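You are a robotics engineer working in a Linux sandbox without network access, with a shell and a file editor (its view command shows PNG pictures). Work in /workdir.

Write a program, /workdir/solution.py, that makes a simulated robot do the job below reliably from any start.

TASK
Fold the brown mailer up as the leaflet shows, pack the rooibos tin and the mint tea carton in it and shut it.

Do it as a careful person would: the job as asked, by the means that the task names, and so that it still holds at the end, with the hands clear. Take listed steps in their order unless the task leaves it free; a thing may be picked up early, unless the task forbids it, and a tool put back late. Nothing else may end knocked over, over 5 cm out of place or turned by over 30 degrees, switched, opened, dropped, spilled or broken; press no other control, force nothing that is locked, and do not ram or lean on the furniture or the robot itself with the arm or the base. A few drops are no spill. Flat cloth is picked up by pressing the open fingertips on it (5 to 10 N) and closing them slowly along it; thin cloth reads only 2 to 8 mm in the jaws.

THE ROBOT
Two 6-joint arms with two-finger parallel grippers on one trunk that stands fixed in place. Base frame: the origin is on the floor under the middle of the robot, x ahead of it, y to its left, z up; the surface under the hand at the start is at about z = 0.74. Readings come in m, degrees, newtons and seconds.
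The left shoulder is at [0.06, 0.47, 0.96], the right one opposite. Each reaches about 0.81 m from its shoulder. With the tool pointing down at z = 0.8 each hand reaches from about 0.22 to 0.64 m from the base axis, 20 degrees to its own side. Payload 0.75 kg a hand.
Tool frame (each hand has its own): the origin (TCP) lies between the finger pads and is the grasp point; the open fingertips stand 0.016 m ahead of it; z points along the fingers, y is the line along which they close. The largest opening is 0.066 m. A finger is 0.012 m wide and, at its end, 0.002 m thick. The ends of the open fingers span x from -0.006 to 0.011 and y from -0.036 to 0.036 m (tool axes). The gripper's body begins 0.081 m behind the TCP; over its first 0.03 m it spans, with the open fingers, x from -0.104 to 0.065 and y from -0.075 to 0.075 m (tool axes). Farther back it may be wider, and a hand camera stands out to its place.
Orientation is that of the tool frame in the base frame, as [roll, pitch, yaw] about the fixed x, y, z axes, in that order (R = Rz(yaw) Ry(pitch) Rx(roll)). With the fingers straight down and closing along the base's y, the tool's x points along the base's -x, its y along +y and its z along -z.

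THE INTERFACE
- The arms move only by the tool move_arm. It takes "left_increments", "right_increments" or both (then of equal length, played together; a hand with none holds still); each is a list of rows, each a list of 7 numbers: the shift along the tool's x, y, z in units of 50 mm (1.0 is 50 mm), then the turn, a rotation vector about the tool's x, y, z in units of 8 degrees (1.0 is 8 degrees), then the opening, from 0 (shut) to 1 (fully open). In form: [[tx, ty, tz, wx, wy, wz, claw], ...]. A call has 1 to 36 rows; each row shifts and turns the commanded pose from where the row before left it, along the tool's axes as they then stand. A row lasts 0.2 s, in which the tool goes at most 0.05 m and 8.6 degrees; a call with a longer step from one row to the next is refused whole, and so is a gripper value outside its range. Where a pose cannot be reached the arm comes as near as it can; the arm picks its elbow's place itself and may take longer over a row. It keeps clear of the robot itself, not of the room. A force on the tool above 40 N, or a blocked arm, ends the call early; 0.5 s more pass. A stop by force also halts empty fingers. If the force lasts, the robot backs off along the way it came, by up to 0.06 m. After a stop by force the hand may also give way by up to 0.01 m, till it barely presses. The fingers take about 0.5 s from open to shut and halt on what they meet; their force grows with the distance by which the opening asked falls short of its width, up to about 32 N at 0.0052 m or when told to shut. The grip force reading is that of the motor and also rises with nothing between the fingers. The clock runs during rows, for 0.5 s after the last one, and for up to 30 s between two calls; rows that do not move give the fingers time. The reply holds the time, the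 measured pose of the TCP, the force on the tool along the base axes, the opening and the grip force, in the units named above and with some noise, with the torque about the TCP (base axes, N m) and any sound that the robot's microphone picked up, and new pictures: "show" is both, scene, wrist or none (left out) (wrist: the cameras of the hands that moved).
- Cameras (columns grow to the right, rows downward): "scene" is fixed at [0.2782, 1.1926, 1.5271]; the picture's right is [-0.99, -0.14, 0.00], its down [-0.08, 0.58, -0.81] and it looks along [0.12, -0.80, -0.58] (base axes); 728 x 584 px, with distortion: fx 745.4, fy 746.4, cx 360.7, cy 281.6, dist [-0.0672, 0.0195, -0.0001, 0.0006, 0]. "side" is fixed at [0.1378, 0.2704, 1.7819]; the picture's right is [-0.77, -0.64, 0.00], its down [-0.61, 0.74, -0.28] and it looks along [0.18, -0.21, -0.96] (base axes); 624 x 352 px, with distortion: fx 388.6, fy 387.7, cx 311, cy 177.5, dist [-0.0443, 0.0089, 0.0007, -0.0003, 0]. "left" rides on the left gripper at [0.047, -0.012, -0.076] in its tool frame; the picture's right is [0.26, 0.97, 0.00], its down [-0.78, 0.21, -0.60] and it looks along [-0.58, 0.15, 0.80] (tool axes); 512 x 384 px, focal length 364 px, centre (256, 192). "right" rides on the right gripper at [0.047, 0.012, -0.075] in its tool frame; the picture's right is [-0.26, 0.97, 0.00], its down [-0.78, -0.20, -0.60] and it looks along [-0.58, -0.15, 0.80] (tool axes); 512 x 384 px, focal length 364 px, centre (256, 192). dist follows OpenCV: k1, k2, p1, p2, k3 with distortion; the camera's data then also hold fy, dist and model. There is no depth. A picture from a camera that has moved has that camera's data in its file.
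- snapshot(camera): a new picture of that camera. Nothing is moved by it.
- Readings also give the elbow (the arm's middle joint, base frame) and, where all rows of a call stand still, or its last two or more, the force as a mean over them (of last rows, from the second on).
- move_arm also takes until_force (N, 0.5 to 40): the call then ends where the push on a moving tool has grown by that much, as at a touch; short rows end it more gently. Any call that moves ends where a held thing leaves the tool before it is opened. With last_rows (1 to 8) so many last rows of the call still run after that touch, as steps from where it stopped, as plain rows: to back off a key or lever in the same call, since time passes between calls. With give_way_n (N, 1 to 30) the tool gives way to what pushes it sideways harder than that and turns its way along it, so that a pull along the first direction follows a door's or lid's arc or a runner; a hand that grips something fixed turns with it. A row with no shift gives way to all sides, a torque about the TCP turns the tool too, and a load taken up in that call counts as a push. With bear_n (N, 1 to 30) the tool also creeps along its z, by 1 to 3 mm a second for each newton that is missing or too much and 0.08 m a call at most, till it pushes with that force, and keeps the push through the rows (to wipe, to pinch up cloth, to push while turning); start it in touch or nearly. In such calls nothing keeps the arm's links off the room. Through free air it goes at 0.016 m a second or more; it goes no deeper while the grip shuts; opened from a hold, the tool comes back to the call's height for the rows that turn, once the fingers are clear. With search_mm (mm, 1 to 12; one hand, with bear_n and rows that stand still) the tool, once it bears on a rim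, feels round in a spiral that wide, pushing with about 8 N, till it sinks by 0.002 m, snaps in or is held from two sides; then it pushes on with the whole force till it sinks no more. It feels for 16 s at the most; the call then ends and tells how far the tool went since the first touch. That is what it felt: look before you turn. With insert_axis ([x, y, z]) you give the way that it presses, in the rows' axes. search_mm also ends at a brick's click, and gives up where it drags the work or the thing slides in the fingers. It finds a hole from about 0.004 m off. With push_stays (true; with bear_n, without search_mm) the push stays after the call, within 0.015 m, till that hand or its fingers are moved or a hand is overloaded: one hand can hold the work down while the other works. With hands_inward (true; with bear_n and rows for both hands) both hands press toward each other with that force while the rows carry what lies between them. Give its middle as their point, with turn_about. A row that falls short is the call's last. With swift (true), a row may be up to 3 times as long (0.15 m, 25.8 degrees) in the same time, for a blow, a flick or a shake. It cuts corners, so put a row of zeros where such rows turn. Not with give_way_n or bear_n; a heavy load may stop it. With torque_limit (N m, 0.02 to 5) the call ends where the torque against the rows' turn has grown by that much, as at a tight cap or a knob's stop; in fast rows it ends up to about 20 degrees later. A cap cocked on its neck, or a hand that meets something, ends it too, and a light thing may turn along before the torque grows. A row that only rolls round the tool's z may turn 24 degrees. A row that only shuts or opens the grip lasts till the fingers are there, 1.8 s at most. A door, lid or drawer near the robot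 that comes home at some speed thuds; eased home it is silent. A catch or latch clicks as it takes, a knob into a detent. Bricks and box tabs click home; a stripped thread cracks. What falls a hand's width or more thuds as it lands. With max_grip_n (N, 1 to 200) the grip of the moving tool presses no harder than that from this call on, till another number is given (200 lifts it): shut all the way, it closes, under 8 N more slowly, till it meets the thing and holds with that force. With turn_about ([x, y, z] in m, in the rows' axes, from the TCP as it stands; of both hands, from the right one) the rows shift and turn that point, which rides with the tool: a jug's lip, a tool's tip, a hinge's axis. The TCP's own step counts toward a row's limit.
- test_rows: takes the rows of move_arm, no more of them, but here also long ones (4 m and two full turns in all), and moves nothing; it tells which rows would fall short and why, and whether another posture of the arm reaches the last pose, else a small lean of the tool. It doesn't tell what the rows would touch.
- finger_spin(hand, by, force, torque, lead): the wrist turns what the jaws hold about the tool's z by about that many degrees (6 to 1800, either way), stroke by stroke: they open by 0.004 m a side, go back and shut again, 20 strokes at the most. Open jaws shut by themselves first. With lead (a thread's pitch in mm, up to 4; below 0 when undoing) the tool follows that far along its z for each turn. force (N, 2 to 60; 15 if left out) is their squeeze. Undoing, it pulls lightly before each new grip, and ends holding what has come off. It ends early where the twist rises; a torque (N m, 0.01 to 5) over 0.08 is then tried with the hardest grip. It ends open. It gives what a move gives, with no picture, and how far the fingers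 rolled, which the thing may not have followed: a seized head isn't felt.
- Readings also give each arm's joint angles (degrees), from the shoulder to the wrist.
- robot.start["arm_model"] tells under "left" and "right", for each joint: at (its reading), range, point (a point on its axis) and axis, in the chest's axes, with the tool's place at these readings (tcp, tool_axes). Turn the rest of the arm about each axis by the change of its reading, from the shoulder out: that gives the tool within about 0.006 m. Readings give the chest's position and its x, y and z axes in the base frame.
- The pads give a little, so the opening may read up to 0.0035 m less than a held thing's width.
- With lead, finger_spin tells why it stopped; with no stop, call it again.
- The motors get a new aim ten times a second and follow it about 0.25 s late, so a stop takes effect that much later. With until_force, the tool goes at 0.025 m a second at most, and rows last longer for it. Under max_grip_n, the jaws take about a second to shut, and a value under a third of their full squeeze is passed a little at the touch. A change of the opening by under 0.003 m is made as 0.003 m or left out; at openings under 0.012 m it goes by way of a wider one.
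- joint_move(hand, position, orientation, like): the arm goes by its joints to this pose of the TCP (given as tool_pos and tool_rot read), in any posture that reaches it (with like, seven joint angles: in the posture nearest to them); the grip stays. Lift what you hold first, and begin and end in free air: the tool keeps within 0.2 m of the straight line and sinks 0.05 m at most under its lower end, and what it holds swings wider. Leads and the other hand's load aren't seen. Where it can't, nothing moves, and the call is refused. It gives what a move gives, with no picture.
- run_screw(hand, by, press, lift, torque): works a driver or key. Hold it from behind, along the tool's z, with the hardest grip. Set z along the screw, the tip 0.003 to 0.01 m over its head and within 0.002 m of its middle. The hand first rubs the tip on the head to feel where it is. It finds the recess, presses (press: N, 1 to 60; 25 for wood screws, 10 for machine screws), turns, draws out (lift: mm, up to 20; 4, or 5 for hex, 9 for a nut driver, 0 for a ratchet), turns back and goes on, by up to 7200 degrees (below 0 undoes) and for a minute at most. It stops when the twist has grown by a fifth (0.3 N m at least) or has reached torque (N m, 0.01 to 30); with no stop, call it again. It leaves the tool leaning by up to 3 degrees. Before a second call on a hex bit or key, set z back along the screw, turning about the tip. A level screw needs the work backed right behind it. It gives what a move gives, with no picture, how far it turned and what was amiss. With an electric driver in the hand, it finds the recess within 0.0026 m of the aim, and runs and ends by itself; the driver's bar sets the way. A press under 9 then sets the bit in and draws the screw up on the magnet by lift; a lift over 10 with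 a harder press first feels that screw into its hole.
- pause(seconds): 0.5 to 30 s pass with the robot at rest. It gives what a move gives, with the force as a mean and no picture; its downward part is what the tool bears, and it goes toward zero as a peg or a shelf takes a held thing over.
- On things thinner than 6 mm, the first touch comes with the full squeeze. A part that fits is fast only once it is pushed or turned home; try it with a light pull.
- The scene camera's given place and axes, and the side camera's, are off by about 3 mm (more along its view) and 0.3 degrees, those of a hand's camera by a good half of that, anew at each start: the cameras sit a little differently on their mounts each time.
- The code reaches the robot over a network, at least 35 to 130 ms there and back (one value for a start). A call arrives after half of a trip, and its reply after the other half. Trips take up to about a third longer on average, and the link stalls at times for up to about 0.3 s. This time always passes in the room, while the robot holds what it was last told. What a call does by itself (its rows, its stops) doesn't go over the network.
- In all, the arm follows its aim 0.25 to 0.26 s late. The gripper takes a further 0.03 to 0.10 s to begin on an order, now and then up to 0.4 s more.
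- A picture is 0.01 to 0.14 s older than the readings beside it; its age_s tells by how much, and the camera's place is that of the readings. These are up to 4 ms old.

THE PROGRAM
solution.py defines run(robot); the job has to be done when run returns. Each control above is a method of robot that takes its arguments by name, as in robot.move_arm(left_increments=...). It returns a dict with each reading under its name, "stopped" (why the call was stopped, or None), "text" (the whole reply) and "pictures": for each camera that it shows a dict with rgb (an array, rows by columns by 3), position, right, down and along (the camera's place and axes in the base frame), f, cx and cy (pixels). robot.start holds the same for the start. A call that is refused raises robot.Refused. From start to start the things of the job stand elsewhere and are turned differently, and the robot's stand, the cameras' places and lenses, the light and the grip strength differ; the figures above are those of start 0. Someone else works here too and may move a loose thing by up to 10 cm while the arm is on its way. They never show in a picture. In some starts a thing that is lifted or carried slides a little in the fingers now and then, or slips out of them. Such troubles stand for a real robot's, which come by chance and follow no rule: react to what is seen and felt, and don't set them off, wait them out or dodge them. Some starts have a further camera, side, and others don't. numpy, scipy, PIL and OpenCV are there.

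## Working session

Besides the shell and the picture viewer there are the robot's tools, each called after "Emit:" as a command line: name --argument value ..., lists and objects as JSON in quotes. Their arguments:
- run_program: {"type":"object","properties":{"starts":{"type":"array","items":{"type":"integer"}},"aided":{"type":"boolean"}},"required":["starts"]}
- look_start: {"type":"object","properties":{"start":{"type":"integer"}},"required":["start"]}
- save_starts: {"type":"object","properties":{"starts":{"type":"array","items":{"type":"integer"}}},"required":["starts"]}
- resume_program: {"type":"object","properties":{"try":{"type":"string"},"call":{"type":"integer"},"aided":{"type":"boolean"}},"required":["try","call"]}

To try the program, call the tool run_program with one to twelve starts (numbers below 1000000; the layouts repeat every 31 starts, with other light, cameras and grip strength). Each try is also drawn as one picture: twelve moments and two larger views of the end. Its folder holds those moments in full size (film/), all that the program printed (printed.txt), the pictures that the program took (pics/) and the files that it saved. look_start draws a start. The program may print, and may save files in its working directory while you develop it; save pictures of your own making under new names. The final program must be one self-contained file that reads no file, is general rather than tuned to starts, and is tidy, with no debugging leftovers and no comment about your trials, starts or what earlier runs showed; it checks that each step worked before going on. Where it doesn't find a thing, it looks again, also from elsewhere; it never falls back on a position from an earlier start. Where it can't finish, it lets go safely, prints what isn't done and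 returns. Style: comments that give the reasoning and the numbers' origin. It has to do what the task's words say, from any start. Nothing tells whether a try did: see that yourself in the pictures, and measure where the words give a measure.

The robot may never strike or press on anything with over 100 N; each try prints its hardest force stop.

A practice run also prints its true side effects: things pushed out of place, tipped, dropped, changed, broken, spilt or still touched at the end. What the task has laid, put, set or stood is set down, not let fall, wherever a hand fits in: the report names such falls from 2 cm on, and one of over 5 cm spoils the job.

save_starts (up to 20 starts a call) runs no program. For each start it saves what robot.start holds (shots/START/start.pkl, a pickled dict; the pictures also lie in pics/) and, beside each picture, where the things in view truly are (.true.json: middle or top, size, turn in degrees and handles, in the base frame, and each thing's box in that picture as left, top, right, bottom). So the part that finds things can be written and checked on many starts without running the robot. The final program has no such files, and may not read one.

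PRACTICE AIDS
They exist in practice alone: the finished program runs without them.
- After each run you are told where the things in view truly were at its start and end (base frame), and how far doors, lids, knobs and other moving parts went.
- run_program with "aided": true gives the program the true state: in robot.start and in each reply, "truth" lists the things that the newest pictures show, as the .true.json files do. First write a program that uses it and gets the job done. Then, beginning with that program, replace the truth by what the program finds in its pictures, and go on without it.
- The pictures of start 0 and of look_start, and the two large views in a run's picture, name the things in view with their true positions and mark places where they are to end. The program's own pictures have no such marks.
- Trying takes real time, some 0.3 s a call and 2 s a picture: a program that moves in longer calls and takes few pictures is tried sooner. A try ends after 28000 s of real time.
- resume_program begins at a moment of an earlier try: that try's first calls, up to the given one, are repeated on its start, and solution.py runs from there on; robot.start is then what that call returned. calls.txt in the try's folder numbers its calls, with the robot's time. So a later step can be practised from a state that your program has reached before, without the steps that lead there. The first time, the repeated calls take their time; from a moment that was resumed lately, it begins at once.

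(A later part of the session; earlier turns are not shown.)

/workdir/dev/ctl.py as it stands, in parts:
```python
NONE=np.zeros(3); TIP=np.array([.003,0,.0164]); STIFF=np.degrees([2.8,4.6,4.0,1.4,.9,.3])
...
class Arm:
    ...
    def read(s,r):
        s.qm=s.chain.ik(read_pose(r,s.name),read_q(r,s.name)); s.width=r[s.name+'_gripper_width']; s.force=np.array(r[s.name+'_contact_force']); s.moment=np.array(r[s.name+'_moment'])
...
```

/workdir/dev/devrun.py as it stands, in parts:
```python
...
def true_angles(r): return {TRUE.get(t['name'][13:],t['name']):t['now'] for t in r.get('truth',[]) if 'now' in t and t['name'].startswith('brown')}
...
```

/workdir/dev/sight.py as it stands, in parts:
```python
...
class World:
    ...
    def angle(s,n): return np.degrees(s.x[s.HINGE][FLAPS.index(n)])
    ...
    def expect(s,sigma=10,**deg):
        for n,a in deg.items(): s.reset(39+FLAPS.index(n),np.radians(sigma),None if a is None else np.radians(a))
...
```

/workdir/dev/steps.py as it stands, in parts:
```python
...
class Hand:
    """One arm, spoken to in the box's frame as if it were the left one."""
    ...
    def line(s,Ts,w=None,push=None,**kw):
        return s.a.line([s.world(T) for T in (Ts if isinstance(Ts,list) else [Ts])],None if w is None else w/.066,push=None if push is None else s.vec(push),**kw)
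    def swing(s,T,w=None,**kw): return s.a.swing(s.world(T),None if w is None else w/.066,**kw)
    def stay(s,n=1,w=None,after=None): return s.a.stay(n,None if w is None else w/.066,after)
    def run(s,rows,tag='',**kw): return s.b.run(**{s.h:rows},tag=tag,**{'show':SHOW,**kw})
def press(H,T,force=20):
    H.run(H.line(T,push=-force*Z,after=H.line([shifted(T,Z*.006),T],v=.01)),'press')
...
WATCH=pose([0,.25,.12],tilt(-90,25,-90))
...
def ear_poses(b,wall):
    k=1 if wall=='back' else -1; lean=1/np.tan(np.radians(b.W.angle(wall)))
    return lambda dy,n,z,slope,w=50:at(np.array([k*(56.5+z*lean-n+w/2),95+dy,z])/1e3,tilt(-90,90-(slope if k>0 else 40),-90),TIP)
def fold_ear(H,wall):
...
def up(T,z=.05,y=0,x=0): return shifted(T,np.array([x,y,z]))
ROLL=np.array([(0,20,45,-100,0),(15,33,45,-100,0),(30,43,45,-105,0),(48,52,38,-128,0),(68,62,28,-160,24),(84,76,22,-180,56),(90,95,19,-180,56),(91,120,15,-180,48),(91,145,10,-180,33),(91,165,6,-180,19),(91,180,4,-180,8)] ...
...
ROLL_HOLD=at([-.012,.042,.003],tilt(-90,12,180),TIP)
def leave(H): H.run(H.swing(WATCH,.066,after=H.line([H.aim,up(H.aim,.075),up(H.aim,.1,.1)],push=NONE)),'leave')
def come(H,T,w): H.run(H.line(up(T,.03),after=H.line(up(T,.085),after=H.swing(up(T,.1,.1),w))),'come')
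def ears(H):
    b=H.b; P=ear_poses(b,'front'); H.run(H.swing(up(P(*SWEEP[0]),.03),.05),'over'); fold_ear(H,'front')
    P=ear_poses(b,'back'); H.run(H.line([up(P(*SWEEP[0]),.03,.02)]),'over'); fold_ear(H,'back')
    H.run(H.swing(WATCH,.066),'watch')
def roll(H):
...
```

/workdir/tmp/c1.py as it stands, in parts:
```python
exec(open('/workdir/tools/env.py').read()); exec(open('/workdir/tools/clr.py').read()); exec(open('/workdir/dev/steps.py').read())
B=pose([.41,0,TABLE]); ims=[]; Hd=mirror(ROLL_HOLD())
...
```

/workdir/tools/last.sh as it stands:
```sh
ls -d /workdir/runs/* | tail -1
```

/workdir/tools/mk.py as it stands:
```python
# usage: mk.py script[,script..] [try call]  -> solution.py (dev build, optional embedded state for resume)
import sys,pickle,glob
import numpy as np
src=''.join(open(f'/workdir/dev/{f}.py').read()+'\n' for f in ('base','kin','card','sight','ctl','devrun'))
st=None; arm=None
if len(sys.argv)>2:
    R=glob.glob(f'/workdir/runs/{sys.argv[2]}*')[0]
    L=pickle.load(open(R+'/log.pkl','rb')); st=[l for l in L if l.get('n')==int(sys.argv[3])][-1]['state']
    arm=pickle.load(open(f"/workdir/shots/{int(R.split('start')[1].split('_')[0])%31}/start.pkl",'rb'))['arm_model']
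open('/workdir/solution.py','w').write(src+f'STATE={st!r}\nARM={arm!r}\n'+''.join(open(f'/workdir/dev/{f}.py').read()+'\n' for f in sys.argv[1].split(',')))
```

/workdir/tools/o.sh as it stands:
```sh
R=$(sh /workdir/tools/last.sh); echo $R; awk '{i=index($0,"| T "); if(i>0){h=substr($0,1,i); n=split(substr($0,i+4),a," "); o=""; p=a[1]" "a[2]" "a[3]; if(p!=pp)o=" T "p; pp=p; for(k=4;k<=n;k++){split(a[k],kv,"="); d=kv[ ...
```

Emit:
resume_program --try "033_start18" --call 87 --aided true

```text
start 18: the program ran to its end; ended at 314 s after 13 calls; force stops 0; side effects: mailer is still touched; picture: runs/035_start18/film.png
truly, at the start (base frame, m): brown mailer middle [0.304, -0.007, 0.741], turned -88.0 degrees; rooibos tin middle [0.378, 0.31, 0.749], turned -57.0 degrees; brown mailer inside top [0.308, -0.006, 0.743], turned -88.0 degrees; mint tea carton middle [0.396, -0.294, 0.749], turned 32.0 degrees; brown mailer right back ear middle [0.396, -0.123, 0.741], turned to 0.0 degrees (shut 90.0, open 0.0); brown mailer right wall top middle [0.311, -0.171, 0.741], turned to 0.0 degrees (shut 90.0, open 0.0); brown mailer right inner wall middle [0.312, -0.206, 0.741], turned to 0.0 degrees (shut 90.0, open 0.0); brown mailer right outer wall middle [0.31, -0.137, 0.741], turned to -0.0 degrees (shut 90.0, open 0.0); brown mailer right lid wing middle [0.483, -0.11, 0.741], turned to 0.0 degrees (shut 90.0, open 0.0); brown mailer right front ear middle [0.223, -0.13, 0.741], turned to -0.0 degrees (shut 90.0, open 0.0); brown mailer left inner wall middle [0.296, 0.192, 0.741], turned to 0.0 degrees (shut 90.0, open 0.0); brown mailer back wall middle [0.392, -0.003, 0.741], turned to -0.0 degrees (shut 90.0, open 0.0); brown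 mailer left wall top middle [0.298, 0.158, 0.741], turned to 0.0 degrees (shut 90.0, open 0.0); brown mailer left back ear middle [0.386, 0.117, 0.741], turned to 0.0 degrees (shut 90.0, open 0.0); brown mailer left outer wall middle [0.299, 0.123, 0.741], turned to -0.0 degrees (shut 90.0, open 0.0); brown mailer lid middle [0.479, 0.0, 0.741], turned to -0.0 degrees (shut 90.0, open 0.0)
truly, at the end (base frame, m): brown mailer middle [0.41, 0.005, 0.741], turned -90.0 degrees; rooibos tin middle [0.378, 0.31, 0.749], turned -57.0 degrees; brown mailer inside top [0.414, 0.005, 0.743], turned -90.0 degrees; mint tea carton middle [0.396, -0.294, 0.749], turned 32.0 degrees; brown mailer left front ear middle [0.374, 0.096, 0.775], turned to 98.2 degrees (shut 90.0, open 0.0); brown mailer front wall middle [0.35, 0.005, 0.772], turned to 82.6 degrees (shut 90.0, open 0.0); brown mailer left back ear middle [0.449, 0.096, 0.777], turned to 98.1 degrees (shut 90.0, open 0.0); brown mailer left outer wall middle [0.41, 0.135, 0.742], turned to 0.6 degrees (shut 90.0, open 0.0); brown mailer back wall middle [0.474, 0.005, 0.772], turned to 76.7 degrees (shut 90.0, open 0.0); brown mailer right wall top middle [0.41, -0.136, 0.793], turned to 15.7 degrees (shut 90.0, open 0.0); brown mailer right inner wall middle [0.41, -0.116, 0.819], turned to 67.4 degrees (shut 90.0, open 0.0); brown mailer right front ear middle [0.375, -0.09, 0.775], turned to 90.5 degrees (shut 90.0, open 0.0); brown mailer lid middle [0.494, 0.005, 0.856], turned to -0.3 degrees (shut 90.0, open 0.0); brown mailer right back ear middle [0.449, -0.091, 0.777], turned to 87.5 degrees (shut 90.0, open 0.0); brown mailer left lid wing middle [0.493, 0.115, 0.857], turned to 2.8 degrees (shut 90.0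, open 0.0); brown mailer right outer wall middle [0.41, -0.114, 0.766], turned to 49.9 degrees (shut 90.0, open 0.0)
truly, parts that move: brown mailer right back ear turns from 90 (shut) to 0 (open) degrees: 0 at the start, -2.4 to 172 on the way, 87.5 at the end; brown mailer right wall top turns from 90 (shut) to 0 (open) degrees: 0 at the start, 0 to 35.8 on the way, 15.7 at the end; brown mailer right inner wall turns from 90 (shut) to 0 (open) degrees: 0 at the start, 0 to 121.3 on the way, 67.4 at the end; brown mailer right outer wall turns from 90 (shut) to 0 (open) degrees: -0 at the start, -0 to 92.2 on the way, 49.9 at the end; brown mailer right lid wing turns from 90 (shut) to 0 (open) degrees: 0 at the start, 0 to 0.2 on the way, 0.1 at the end; brown mailer right front ear turns from 90 (shut) to 0 (open) degrees: -0 at the start, -0.6 to 172 on the way, 90.5 at the end; brown mailer left inner wall turns from 90 (shut) to 0 (open) degrees: 0 at the start, 0 to 0 on the way, -0 at the end; brown mailer back wall turns from 90 (shut) to 0 (open) degrees: -0 at the start, -0 to 83.2 on the way, 76.7 at the end
```

```bash
cd /workdir; sh tools/o.sh
```

```text
/workdir/runs/035_start18
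#88 over r -12 -202 52 e 3 2 1 F -7 -5 3 w66 | T 410 1 -1 back=75 bearL=98 bearR=98 fearL=98 fearR=99 front=83 wingL=3
    look [(38, 50)] [407.3   1.7  -0.4]
    est front=84 back=75 lid=3 fearL=93 bearL=99 wingL=3 fearR=98 bearR=98
#89 feel r -15 -197 20 e 0 -2 -1 F -11 -16 7 w66 | T 410 2 -1
    edge at [ 0.1 -1.4 -0.8]
#90 pry r -14 -162 77 e 1 3 0 F 2 -2 -6 w66 | T 410 4 0 innerR=48 outerR=2 topR=14
#91 free r -14 -199 78 e 1 1 1 F 9 6 -4 w66 | innerR=23 topR=2
    look [(57, 70)] [408.9   2.4  -0.1]
    est front=84 back=75 lid=3 fearL=93 bearL=99 wingL=3 fearR=101 bearR=98 topR=6 innerR=18
#92 under r -11 -230 20 e 1 1 1 F -7 -2 4 w0 |
#93 roll2 r -10 -185 91 e 2 -1 -1 F 1 -1 -6 w0 | innerR=40 outerR=26 topR=11
#94 roll4 r -16 -114 114 e 3 -1 2 F -6 -7 2 w24 | innerR=42 outerR=70
#95 roll6 r -11 -81 79 e 4 1 4 F -6 -8 4 w56 | innerR=72 outerR=91 topR=15
   CLOSE roll8: hands 3
#96 roll8 r -11 -80 61 e 4 4 16 F -13 -15 17 w37 | fearR=106 innerR=118 topR=4
   CLOSE roll10: hands 1
#97 roll10 r -9 -86 56 e 6 8 19 F -7 -7 17 w24 | T 410 5 0 bearR=90 fearR=92 innerR=121 topR=26
   CLOSE pinch: hands 3
#98 pinch r -9 -88 55 e 6 7 18 F -6 -2 20 w20 | innerR=118 topR=36
   CLOSE off: hands 3
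#99 off r -13 -96 118 e 2 -1 1 F 0 1 -5 w40 | back=77 bearR=88 fearR=90 innerR=68 outerR=50 topR=16
#100 watch r 1 -250 119 e 1 0 -1 F 9 4 -4 w66 |
```

```bash
cd /workdir
cat > dev/e22.py <<'E'
def job(b):
    L,R=Hand(b,'left'),Hand(b,'right')
    for t in (2,10,20,30,30):
        b.robot.pause(seconds=t); r=b.robot.snapshot(camera='left'); print(t,{k:v for k,v in true_angles(r).items() if k in('back','lid','wingL')})
E
python3 tools/mk.py steps,e22 027 32; tail -22 runs/027_start18/out.txt | cut -c1-150; cat runs/027_start18/calls.txt | tail -12 | cut -c1-100
```

```text
#21 up l 58 95 90 e -2 0 0 F 10 -3 -7 w13 | T 304 -7 1 back=85 lid=2 wingL=16
#22 grasp l 65 93 89 e -1 -2 0 F -2 5 5 w2 | T 304 -7 1 back=84 wingL=5
#23 down l 61 93 90 e -1 -2 0 F 11 -8 4 w2 | T 304 -7 1 back=86 wingL=5
#24 leave r 0 -250 120 e 0 0 0 F 8 5 -3 w66 | T 303 -6 1 back=86 wingL=5
#25 a110 l 26 95 85 e 0 0 0 F 3 -6 8 w2 | T 302 -6 1 back=108 lid=3 wingL=4
#26 a130 l 2 99 65 e 0 3 -6 F -1 0 13 w3 | T 306 -3 -3 back=136 lid=-4 wingL=-5
#27 a146 l -5 98 58 e 9 4 3 F 6 1 3 w4 | T 305 -3 -3 back=140 bearL=-6 lid=7 wingL=-14
#28 wait l -8 98 57 e 6 4 1 F 4 -1 2 w4 | T 303 -3 -3 back=142 bearL=-12 lid=6 wingL=-14
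#29 back l 58 93 89 e 2 -2 0 F -4 1 10 w2 | T 310 -9 -2 TILT3 back=98 lid=-6 outerL=2 wingL=5
#30 open l 60 95 88 e 3 0 -2 F -6 2 4 w40 | T 311 -9 -1 back=84 wingL=3
#31 out l 58 166 123 e 2 -2 -1 F 6 -3 -8 w40 | T 308 -6 1 wingL=3
#32 watch l 2 250 119 e 2 0 -1 F 8 -4 -4 w40 | #32 watch r 2 -249 120 e 2 1 0 F -4 -2 1 w66 | T 308 -6 1 wingL=3
21 65.7 s move_arm
22 67.5 s move_arm
23 68.7 s move_arm
24 75.8 s move_arm
25 77.5 s move_arm
26 79.1 s move_arm
27 80.6 s move_arm
28 86.4 s move_arm
29 89.7 s move_arm
30 91.1 s move_arm
31 92.6 s move_arm
32 99.2 s move_arm
```

Emit:
resume_program --try "027_start18" --call 32 --aided true

```text
start 18: the program ran to its end; ended at 195 s after 10 calls; force stops 0; side effects: none; picture: runs/036_start18/film.png
truly, at the start (base frame, m): brown mailer middle [0.304, -0.007, 0.741], turned -88.0 degrees; rooibos tin middle [0.378, 0.31, 0.749], turned -57.0 degrees; brown mailer inside top [0.308, -0.006, 0.743], turned -88.0 degrees; mint tea carton middle [0.396, -0.294, 0.749], turned 32.0 degrees; brown mailer right back ear middle [0.396, -0.123, 0.741], turned to 0.0 degrees (shut 90.0, open 0.0); brown mailer right wall top middle [0.311, -0.171, 0.741], turned to 0.0 degrees (shut 90.0, open 0.0); brown mailer right inner wall middle [0.312, -0.206, 0.741], turned to 0.0 degrees (shut 90.0, open 0.0); brown mailer right outer wall middle [0.31, -0.137, 0.741], turned to -0.0 degrees (shut 90.0, open 0.0); brown mailer right lid wing middle [0.483, -0.11, 0.741], turned to 0.0 degrees (shut 90.0, open 0.0); brown mailer right front ear middle [0.223, -0.13, 0.741], turned to -0.0 degrees (shut 90.0, open 0.0); brown mailer left inner wall middle [0.296, 0.192, 0.741], turned to 0.0 degrees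 (shut 90.0, open 0.0); brown mailer back wall middle [0.392, -0.003, 0.741], turned to -0.0 degrees (shut 90.0, open 0.0); brown mailer left wall top middle [0.298, 0.158, 0.741], turned to 0.0 degrees (shut 90.0, open 0.0); brown mailer left back ear middle [0.386, 0.117, 0.741], turned to 0.0 degrees (shut 90.0, open 0.0); brown mailer left outer wall middle [0.299, 0.123, 0.741], turned to -0.0 degrees (shut 90.0, open 0.0); brown mailer lid middle [0.479, 0.0, 0.741], turned to -0.0 degrees (shut 90.0, open 0.0)
truly, at the end (base frame, m): brown mailer middle [0.308, -0.006, 0.741], turned -89.0 degrees; rooibos tin middle [0.378, 0.31, 0.749], turned -57.0 degrees; brown mailer inside top [0.312, -0.006, 0.743], turned -89.0 degrees; mint tea carton middle [0.396, -0.294, 0.749], turned 32.0 degrees; brown mailer right inner wall middle [0.313, -0.205, 0.742], turned to -0.0 degrees (shut 90.0, open 0.0); brown mailer left inner wall middle [0.303, 0.193, 0.742], turned to 0.0 degrees (shut 90.0, open 0.0); brown mailer right wall top middle [0.312, -0.171, 0.742], turned to -0.0 degrees (shut 90.0, open 0.0); brown mailer left wall top middle [0.304, 0.159, 0.742], turned to 0.2 degrees (shut 90.0, open 0.0); brown mailer right lid wing middle [0.386, -0.114, 0.858], turned to 0.2 degrees (shut 90.0, open 0.0); brown mailer left lid wing middle [0.379, 0.106, 0.859], turned to 3.2 degrees (shut 90.0, open 0.0); brown mailer right outer wall middle [0.311, -0.136, 0.742], turned to 0.1 degrees (shut 90.0, open 0.0); brown mailer right back ear middle [0.373, -0.124, 0.771], turned to -1.3 degrees (shut 90.0, open 0.0); brown mailer left outer wall middle [0.305, 0.124, 0.742], turned to 0.2 degrees (shut 90.0, open 0.0); brown mailer left back ear middle [0.367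, 0.115, 0.771], turned to -0.9 degrees (shut 90.0, open 0.0); brown mailer right front ear middle [0.225, -0.128, 0.742], turned to 0.0 degrees (shut 90.0, open 0.0); brown mailer left front ear middle [0.219, 0.112, 0.742], turned to 1.2 degrees (shut 90.0, open 0.0)
truly, parts that move: brown mailer right back ear turns from 90 (shut) to 0 (open) degrees: 0 at the start, -1.3 to 0 on the way, -1.3 at the end; brown mailer right wall top turns from 90 (shut) to 0 (open) degrees: 0 at the start, 0 to 0 on the way, -0 at the end; brown mailer right inner wall turns from 90 (shut) to 0 (open) degrees: 0 at the start, 0 to 0 on the way, -0 at the end; brown mailer right outer wall turns from 90 (shut) to 0 (open) degrees: -0 at the start, -0 to 0.1 on the way, 0.1 at the end; brown mailer right lid wing turns from 90 (shut) to 0 (open) degrees: 0 at the start, 0 to 0.2 on the way, 0.2 at the end; brown mailer right front ear turns from 90 (shut) to 0 (open) degrees: -0 at the start, -0 to -0 on the way, 0 at the end; brown mailer left inner wall turns from 90 (shut) to 0 (open) degrees: 0 at the start, 0 to 0 on the way, 0 at the end; brown mailer back wall turns from 90 (shut) to 0 (open) degrees: -0 at the start, -0 to -0 on the way, -0 at the end
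```

```bash
cd /workdir; sh tools/o.sh
```

```text
/workdir/runs/036_start18
2 {'wingL': 3.2}
10 {'wingL': 3.2}
20 {'wingL': 3.2}
30 {'wingL': 3.2}
30 {'wingL': 3.2}
```

```bash
cd /workdir
python3 - <<'E'
s=open('dev/steps.py').read()
s=s.replace("lean=1/np.tan(np.radians(b.W.angle(wall)))","lean=lambda dy:1/np.tan(np.radians(np.interp(dy,[18,41],[89,b.W.angle(wall)])))").replace("z*lean-n","z*lean(dy)-n")
s=s.replace("def come(H,T,w)","def lift(H,z=.02): H.run(H.line([H.aim,up(H.aim,z)],push=NONE),'lift')\ndef come(H,T,w)")
open('dev/steps.py','w').write(s)
E
cat > dev/e21.py <<'E'
def job(b):
    L,R=Hand(b,'left'),Hand(b,'right')
    ears(R); b.W.expect(3,fearR=98,bearR=98,back=81)
    lift(L); L.run(L.line(up(ROLL_HOLD,.02),0),'shift'); press(L,ROLL_HOLD,22)
    roll(R); R.run(R.swing(WATCH,.066),'watch')
E
python3 tools/mk.py steps,e21 033 72
```

```text
(no output)
```

Emit:
resume_program --try "033_start18" --call 72 --aided true

```text
start 18: the program ran to its end; ended at 315 s after 29 calls; force stops 0; side effects: mailer is still touched; picture: runs/037_start18/film.png
truly, at the start (base frame, m): brown mailer middle [0.304, -0.007, 0.741], turned -88.0 degrees; rooibos tin middle [0.378, 0.31, 0.749], turned -57.0 degrees; brown mailer inside top [0.308, -0.006, 0.743], turned -88.0 degrees; mint tea carton middle [0.396, -0.294, 0.749], turned 32.0 degrees; brown mailer right back ear middle [0.396, -0.123, 0.741], turned to 0.0 degrees (shut 90.0, open 0.0); brown mailer right wall top middle [0.311, -0.171, 0.741], turned to 0.0 degrees (shut 90.0, open 0.0); brown mailer right inner wall middle [0.312, -0.206, 0.741], turned to 0.0 degrees (shut 90.0, open 0.0); brown mailer right outer wall middle [0.31, -0.137, 0.741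], turned to -0.0 degrees (shut 90.0, open 0.0); brown mailer right lid wing middle [0.483, -0.11, 0.741], turned to 0.0 degrees (shut 90.0, open 0.0); brown mailer right front ear middle [0.223, -0.13, 0.741], turned to -0.0 degrees (shut 90.0, open 0.0); brown mailer left inner wall middle [0.296, 0.192, 0.741], turned to 0.0 degrees (shut 90.0, open 0.0); brown mailer back wall middle [0.392, -0.003, 0.741], turned to -0.0 degrees (shut 90.0, open 0.0); brown mailer left wall top middle [0.298, 0.158, 0.741], turned to 0.0 degrees (shut 90.0, open 0.0); brown mailer left back ear middle [0.386, 0.117, 0.741], turned to 0.0 degrees (shut 90.0, open 0.0); brown mailer left outer wall middle [0.299, 0.123, 0.741], turned to -0.0 degrees (shut 90.0, open 0.0); brown mailer lid middle [0.479, 0.0, 0.741], turned to -0.0 degrees (shut 90.0, open 0.0)
truly, at the end (base frame, m): brown mailer middle [0.409, 0.003, 0.741], turned -90.0 degrees; rooibos tin middle [0.378, 0.31, 0.749], turned -57.0 degrees; brown mailer inside top [0.413, 0.003, 0.743], turned -90.0 degrees; mint tea carton middle [0.4, -0.281, 0.749], turned 31.0 degrees; brown mailer left front ear middle [0.374, 0.094, 0.774], turned to 98.4 degrees (shut 90.0, open 0.0); brown mailer front wall middle [0.349, 0.003, 0.773], turned to 83.2 degrees (shut 90.0, open 0.0); brown mailer left back ear middle [0.446, 0.094, 0.775], turned to 98.3 degrees (shut 90.0, open 0.0); brown mailer left outer wall middle [0.41, 0.133, 0.742], turned to 0.7 degrees (shut 90.0, open 0.0); brown mailer back wall middle [0.471, 0.003, 0.773], turned to 81.0 degrees (shut 90.0, open 0.0); brown mailer right wall top middle [0.409, -0.136, 0.794], turned to 30.8 degrees (shut 90.0, open 0.0); brown mailer lid middle [0.485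, 0.003, 0.858], turned to -0.3 degrees (shut 90.0, open 0.0); brown mailer right front ear middle [0.374, -0.092, 0.774], turned to 89.4 degrees (shut 90.0, open 0.0); brown mailer left lid wing middle [0.484, 0.113, 0.858], turned to 2.8 degrees (shut 90.0, open 0.0); brown mailer right inner wall middle [0.409, -0.109, 0.812], turned to 70.1 degrees (shut 90.0, open 0.0); brown mailer right back ear middle [0.446, -0.093, 0.775], turned to 87.3 degrees (shut 90.0, open 0.0); brown mailer left inner wall middle [0.41, 0.202, 0.743], turned to -0.0 degrees (shut 90.0, open 0.0)
truly, parts that move: brown mailer right back ear turns from 90 (shut) to 0 (open) degrees: 0 at the start, -3 to 172 on the way, 87.3 at the end; brown mailer right wall top turns from 90 (shut) to 0 (open) degrees: 0 at the start, 0 to 58.8 on the way, 30.8 at the end; brown mailer right inner wall turns from 90 (shut) to 0 (open) degrees: 0 at the start, 0 to 125.7 on the way, 70.1 at the end; brown mailer right outer wall turns from 90 (shut) to 0 (open) degrees: -0 at the start, -0 to 91.9 on the way, 50.8 at the end; brown mailer right lid wing turns from 90 (shut) to 0 (open) degrees: 0 at the start, 0 to 0.2 on the way, 0.1 at the end; brown mailer right front ear turns from 90 (shut) to 0 (open) degrees: -0 at the start, -0.6 to 172 on the way, 89.4 at the end; brown mailer left inner wall turns from 90 (shut) to 0 (open) degrees: 0 at the start, 0 to 0 on the way, -0 at the end; brown mailer back wall turns from 90 (shut) to 0 (open) degrees: -0 at the start, -0 to 87.4 on the way, 81 at the end
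```

```bash
cd /workdir; sh tools/o.sh
```

```text
/workdir/runs/037_start18
#73 over r -100 -179 62 e 1 -1 -1 F 2 0 5 w50 | T 409 -2 -1 back=72 bearL=98 fearL=99 front=83 wingL=3
#74 behind r -95 -150 28 e 4 -2 0 F -5 -8 7 w50 | fearR=2
#75 sweep r -55 -138 31 e 0 0 -1 F -7 -4 5 w50 | fearR=47 front=86
#76 sweep r -41 -92 50 e 3 -1 0 F -6 -7 4 w50 | fearR=108 front=82
#77 pinch r -56 -92 48 e 1 0 -1 F 5 7 -4 w4 | T 410 -2 -1 fearR=172 front=90
#78 out r -55 -175 60 e 1 0 0 F 5 4 -8 w60 | fearR=99 front=84
#79 over r 106 -198 65 e 0 0 2 F -9 -1 3 w60 |
#80 behind r 107 -148 29 e 4 -1 1 F -9 -7 6 w50 | bearR=-3
#81 sweep r 61 -140 31 e 3 -1 -1 F 10 3 -8 w50 | back=83 bearR=39
#82 sweep r 46 -95 46 e 2 0 0 F -7 -5 5 w50 | back=76 bearR=108
#83 pinch r 57 -95 48 e 0 0 2 F -11 -6 7 w4 | back=87 bearR=172
#84 out r 68 -177 58 e 0 0 0 F 8 3 -8 w60 | back=81 bearR=99
#85 watch r 0 -250 120 e 0 0 0 F 10 3 -4 w66 |
#86 lift l -12 18 40 e 3 -2 1 F 0 1 -6 w66 |
#87 shift l -11 44 40 e 4 -1 1 F 9 -11 -5 w0 |
#88 press l -13 47 18 e 2 2 -1 F 12 -14 22 w0 | T 409 -1 -1
#89 over r -12 -202 52 e 3 1 1 F -6 -5 4 w66 |
    look [(39, 50)] [408.2  -0.9  -0.8]
    est front=84 back=81 lid=3 fearL=92 bearL=99 wingL=3 fearR=100 bearR=98
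#90 feel r -15 -197 20 e 0 -3 -1 F -9 -15 8 w66 |
    edge at [-0.9 -1.2 -0.9]
#91 pry r -15 -160 79 e 0 5 2 F 0 0 -6 w66 | T 410 1 0 innerR=20
#92 free r -14 -199 77 e 1 1 0 F 8 6 -4 w66 |
    look [(59, 72)] [408.5  -0.   -0.4]
    est front=84 back=80 lid=3 fearL=93 bearL=99 wingL=3 fearR=100 bearR=99 topR=4 innerR=15
#93 under r -11 -234 20 e 2 -2 1 F -8 -7 5 w0 | T 409 1 0 innerR=18
#94 roll2 r -10 -185 91 e 3 -1 -1 F 0 -3 -7 w0 | innerR=38 outerR=27 topR=10
#95 roll4 r -16 -114 115 e 3 -1 2 F -7 -7 4 w24 | outerR=73
#96 roll6 r -11 -82 78 e 4 -1 3 F -7 -9 3 w55 | T 409 2 0 fearR=106 innerR=67 outerR=92 topR=21
   CLOSE roll8: hands 6
#97 roll8 r -10 -83 49 e 5 1 4 F -7 -8 4 w33 | bearR=92 fearR=94 innerR=126 topR=15
   CLOSE roll10: hands 3
#98 roll10 r -10 -92 45 e 5 2 8 F -5 -5 8 w10 | T 409 3 0 bearR=90 fearR=90 innerR=123 outerR=90 topR=54
   CLOSE pinch: hands 5
#99 pinch r -10 -93 44 e 5 2 7 F 7 7 13 w8 | innerR=121 topR=59
   CLOSE off: hands 5
#100 off r -14 -94 117 e 1 1 1 F 0 1 -6 w40 | bearR=87 innerR=70 outerR=51 topR=31
#101 watch r 0 -250 119 e 0 0 -1 F 10 3 -4 w66 |
```

```bash
cd /workdir; cat > dev/e22.py <<'E'
def job(b):
    L,R=Hand(b,'left'),Hand(b,'right'); H=R
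    lift(L,.04); L.run(L.line(up(L.aim,.06,.1)),'away')
    H.run(H.stay(5),'ease',max_grip_n=7); T=H.now
    for f in (8,16,22,28): H.run(H.stay(2,after=H.line(T,push=-f*Z)),f'down{f}')
    H.run(H.stay(5),'more',max_grip_n=12)
    H.run(H.stay(5),'more',max_grip_n=16)
    H.run(H.line(H.now,push=NONE),'unload')
    H.run(H.stay(3,.04),'open',max_grip_n=200)
E
python3 tools/mk.py steps,e22 037 99
```

```text
(no output)
```

Emit:
resume_program --try "037_start18" --call 99 --aided true

```text
start 18: the program ran to its end; ended at 327 s after 11 calls; force stops 0; side effects: mailer is still touched; mailer right side is still touched; mailer right inner is still touched; picture: runs/038_start18/film.png
truly, at the start (base frame, m): brown mailer middle [0.304, -0.007, 0.741], turned -88.0 degrees; rooibos tin middle [0.378, 0.31, 0.749], turned -57.0 degrees; brown mailer inside top [0.308, -0.006, 0.743], turned -88.0 degrees; mint tea carton middle [0.396, -0.294, 0.749], turned 32.0 degrees; brown mailer right back ear middle [0.396, -0.123, 0.741], turned to 0.0 degrees (shut 90.0, open 0.0); brown mailer right wall top middle [0.311, -0.171, 0.741], turned to 0.0 degrees (shut 90.0, open 0.0); brown mailer right inner wall middle [0.312, -0.206, 0.741], turned to 0.0 degrees (shut 90.0, open 0.0); brown mailer right outer wall middle [0.31, -0.137, 0.741], turned to -0.0 degrees (shut 90.0, open 0.0); brown mailer right lid wing middle [0.483, -0.11, 0.741], turned to 0.0 degrees (shut 90.0, open 0.0); brown mailer right front ear middle [0.223, -0.13, 0.741], turned to -0.0 degrees (shut 90.0, open 0.0); brown mailer left inner wall middle [0.296, 0.192, 0.741], turned to 0.0 degrees (shut 90.0, open 0.0); brown mailer back wall middle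 [0.392, -0.003, 0.741], turned to -0.0 degrees (shut 90.0, open 0.0); brown mailer left wall top middle [0.298, 0.158, 0.741], turned to 0.0 degrees (shut 90.0, open 0.0); brown mailer left back ear middle [0.386, 0.117, 0.741], turned to 0.0 degrees (shut 90.0, open 0.0); brown mailer left outer wall middle [0.299, 0.123, 0.741], turned to -0.0 degrees (shut 90.0, open 0.0); brown mailer lid middle [0.479, 0.0, 0.741], turned to -0.0 degrees (shut 90.0, open 0.0)
truly, at the end (base frame, m): brown mailer middle [0.403, -0.03, 0.741], turned -90.0 degrees; rooibos tin middle [0.378, 0.31, 0.749], turned -57.0 degrees; brown mailer inside top [0.407, -0.03, 0.743], turned -90.0 degrees; mint tea carton middle [0.4, -0.281, 0.749], turned 31.0 degrees; brown mailer right outer wall middle [0.402, -0.13, 0.773], turned to 87.8 degrees (shut 90.0, open 0.0); brown mailer right inner wall middle [0.402, -0.108, 0.785], turned to 102.0 degrees (shut 90.0, open 0.0); brown mailer right front ear middle [0.367, -0.125, 0.774], turned to 89.5 degrees (shut 90.0, open 0.0); brown mailer right wall top middle [0.402, -0.129, 0.807], turned to 43.1 degrees (shut 90.0, open 0.0); brown mailer right back ear middle [0.438, -0.126, 0.775], turned to 89.0 degrees (shut 90.0, open 0.0); brown mailer front wall middle [0.343, -0.03, 0.773], turned to 83.2 degrees (shut 90.0, open 0.0); brown mailer left lid wing middle [0.477, 0.079, 0.859], turned to 2.8 degrees (shut 90.0, open 0.0); brown mailer back wall middle [0.464, -0.031, 0.773], turned to 81.6 degrees (shut 90.0, open 0.0); brown mailer left wall top middle [0.404, 0.134, 0.742], turned to -0.0 degrees (shut 90.0, open 0.0); brown mailer left inner wall middle [0.405, 0.169, 0.742], turned to -0.1 degrees (shut 90.0, open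 0.0); brown mailer left front ear middle [0.368, 0.061, 0.774], turned to 98.0 degrees (shut 90.0, open 0.0); brown mailer left outer wall middle [0.404, 0.1, 0.742], turned to 0.6 degrees (shut 90.0, open 0.0)
truly, parts that move: brown mailer right back ear turns from 90 (shut) to 0 (open) degrees: 0 at the start, -3 to 172 on the way, 89 at the end; brown mailer right wall top turns from 90 (shut) to 0 (open) degrees: 0 at the start, 0 to 62.2 on the way, 43.1 at the end; brown mailer right inner wall turns from 90 (shut) to 0 (open) degrees: 0 at the start, 0 to 125.7 on the way, 102 at the end; brown mailer right outer wall turns from 90 (shut) to 0 (open) degrees: -0 at the start, -0 to 91.9 on the way, 87.8 at the end; brown mailer right lid wing turns from 90 (shut) to 0 (open) degrees: 0 at the start, 0 to 0.2 on the way, 0.1 at the end; brown mailer right front ear turns from 90 (shut) to 0 (open) degrees: -0 at the start, -0.6 to 172 on the way, 89.5 at the end; brown mailer left inner wall turns from 90 (shut) to 0 (open) degrees: 0 at the start, -0.1 to 0 on the way, -0.1 at the end; brown mailer back wall turns from 90 (shut) to 0 (open) degrees: -0 at the start, -0 to 87.4 on the way, 81.6 at the end
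```

```bash
cd /workdir; sh tools/o.sh
```

```text
/workdir/runs/038_start18
   CLOSE lift: hands 4
#100 lift l -9 41 61 e 5 0 2 F 2 -2 -5 w0 | T 410 3 0 TILT1 back=81 bearL=98 bearR=90 fearL=98 fearR=90 front=83 innerR=119 outerR=90 topR=60
#101 away l -12 141 119 e 2 -1 0 F 8 -8 -3 w0 | TILT2 topR=62 wingL=3
#102 ease r -10 -94 44 e 5 1 7 F 0 -1 9 w9 | T 409 3 0 TILT3
#103 down8 r -10 -95 44 e 0 -2 0 F 3 5 -2 w9 | T 410 1 0 TILT2
#104 down16 r -10 -98 41 e 0 -4 -2 F 6 5 15 w9 | T 410 0 0 TILT5
#105 down22 r -16 -103 28 e -6 -9 -15 F 2 4 11 w9 | T 406 -8 -1 TILT2
#106 down28 r -20 -108 20 e -10 -14 -24 F 1 2 11 w9 | T 404 -13 -1
#107 more r -20 -108 20 e -10 -14 -24 F 3 4 15 w9 | T 403 -14 -1 TILT1
#108 more r -20 -108 20 e -10 -15 -24 F 4 5 14 w8 | TILT1
#109 unload r -20 -110 20 e 0 -1 0 F -5 -5 5 w8 | TILT1
#110 open r -19 -110 19 e 1 -2 -1 F -3 -2 4 w41 | T 403 -30 0 innerR=102 outerR=88 topR=43
```

```bash
cd /workdir && ls && ls dev tools tmp | head -150
```

```text
dev
pics
runs
shots
solution.py
start0
tmp
tools
dev:
base.py
card.py
ctl.py
devrun.py
e1.py
e10.py
e11.py
e12.py
e13.py
e14.py
e15.py
e16.py
e17.py
e18.py
e19.py
e2.py
e20.py
e21.py
e22.py
e3.py
e4.py
e5.py
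e6.py
e7.py
e8.py
e9.py
kin.py
mv.py
sight.py
steps.py

tmp:
a.png
b.png
c1.py
c2.py
cal1.py
cal2.py
cal23.pkl
cal3.py
cal5.pkl
d1.py
d2.py
d3.py
d4.py
fing.py
fit23.pkl
flat.py
fr.py
hull.py
hull_open.npy
hull_shut.npy
m.png
mosaic.png
o23.txt
o5.txt
t.py
t1.py
t2.py
t3.py
v.png

tools:
clr.py
dry.py
env.py
geo.py
last.sh
mk.py
mont.py
o.sh
pics.py
plot.py
```

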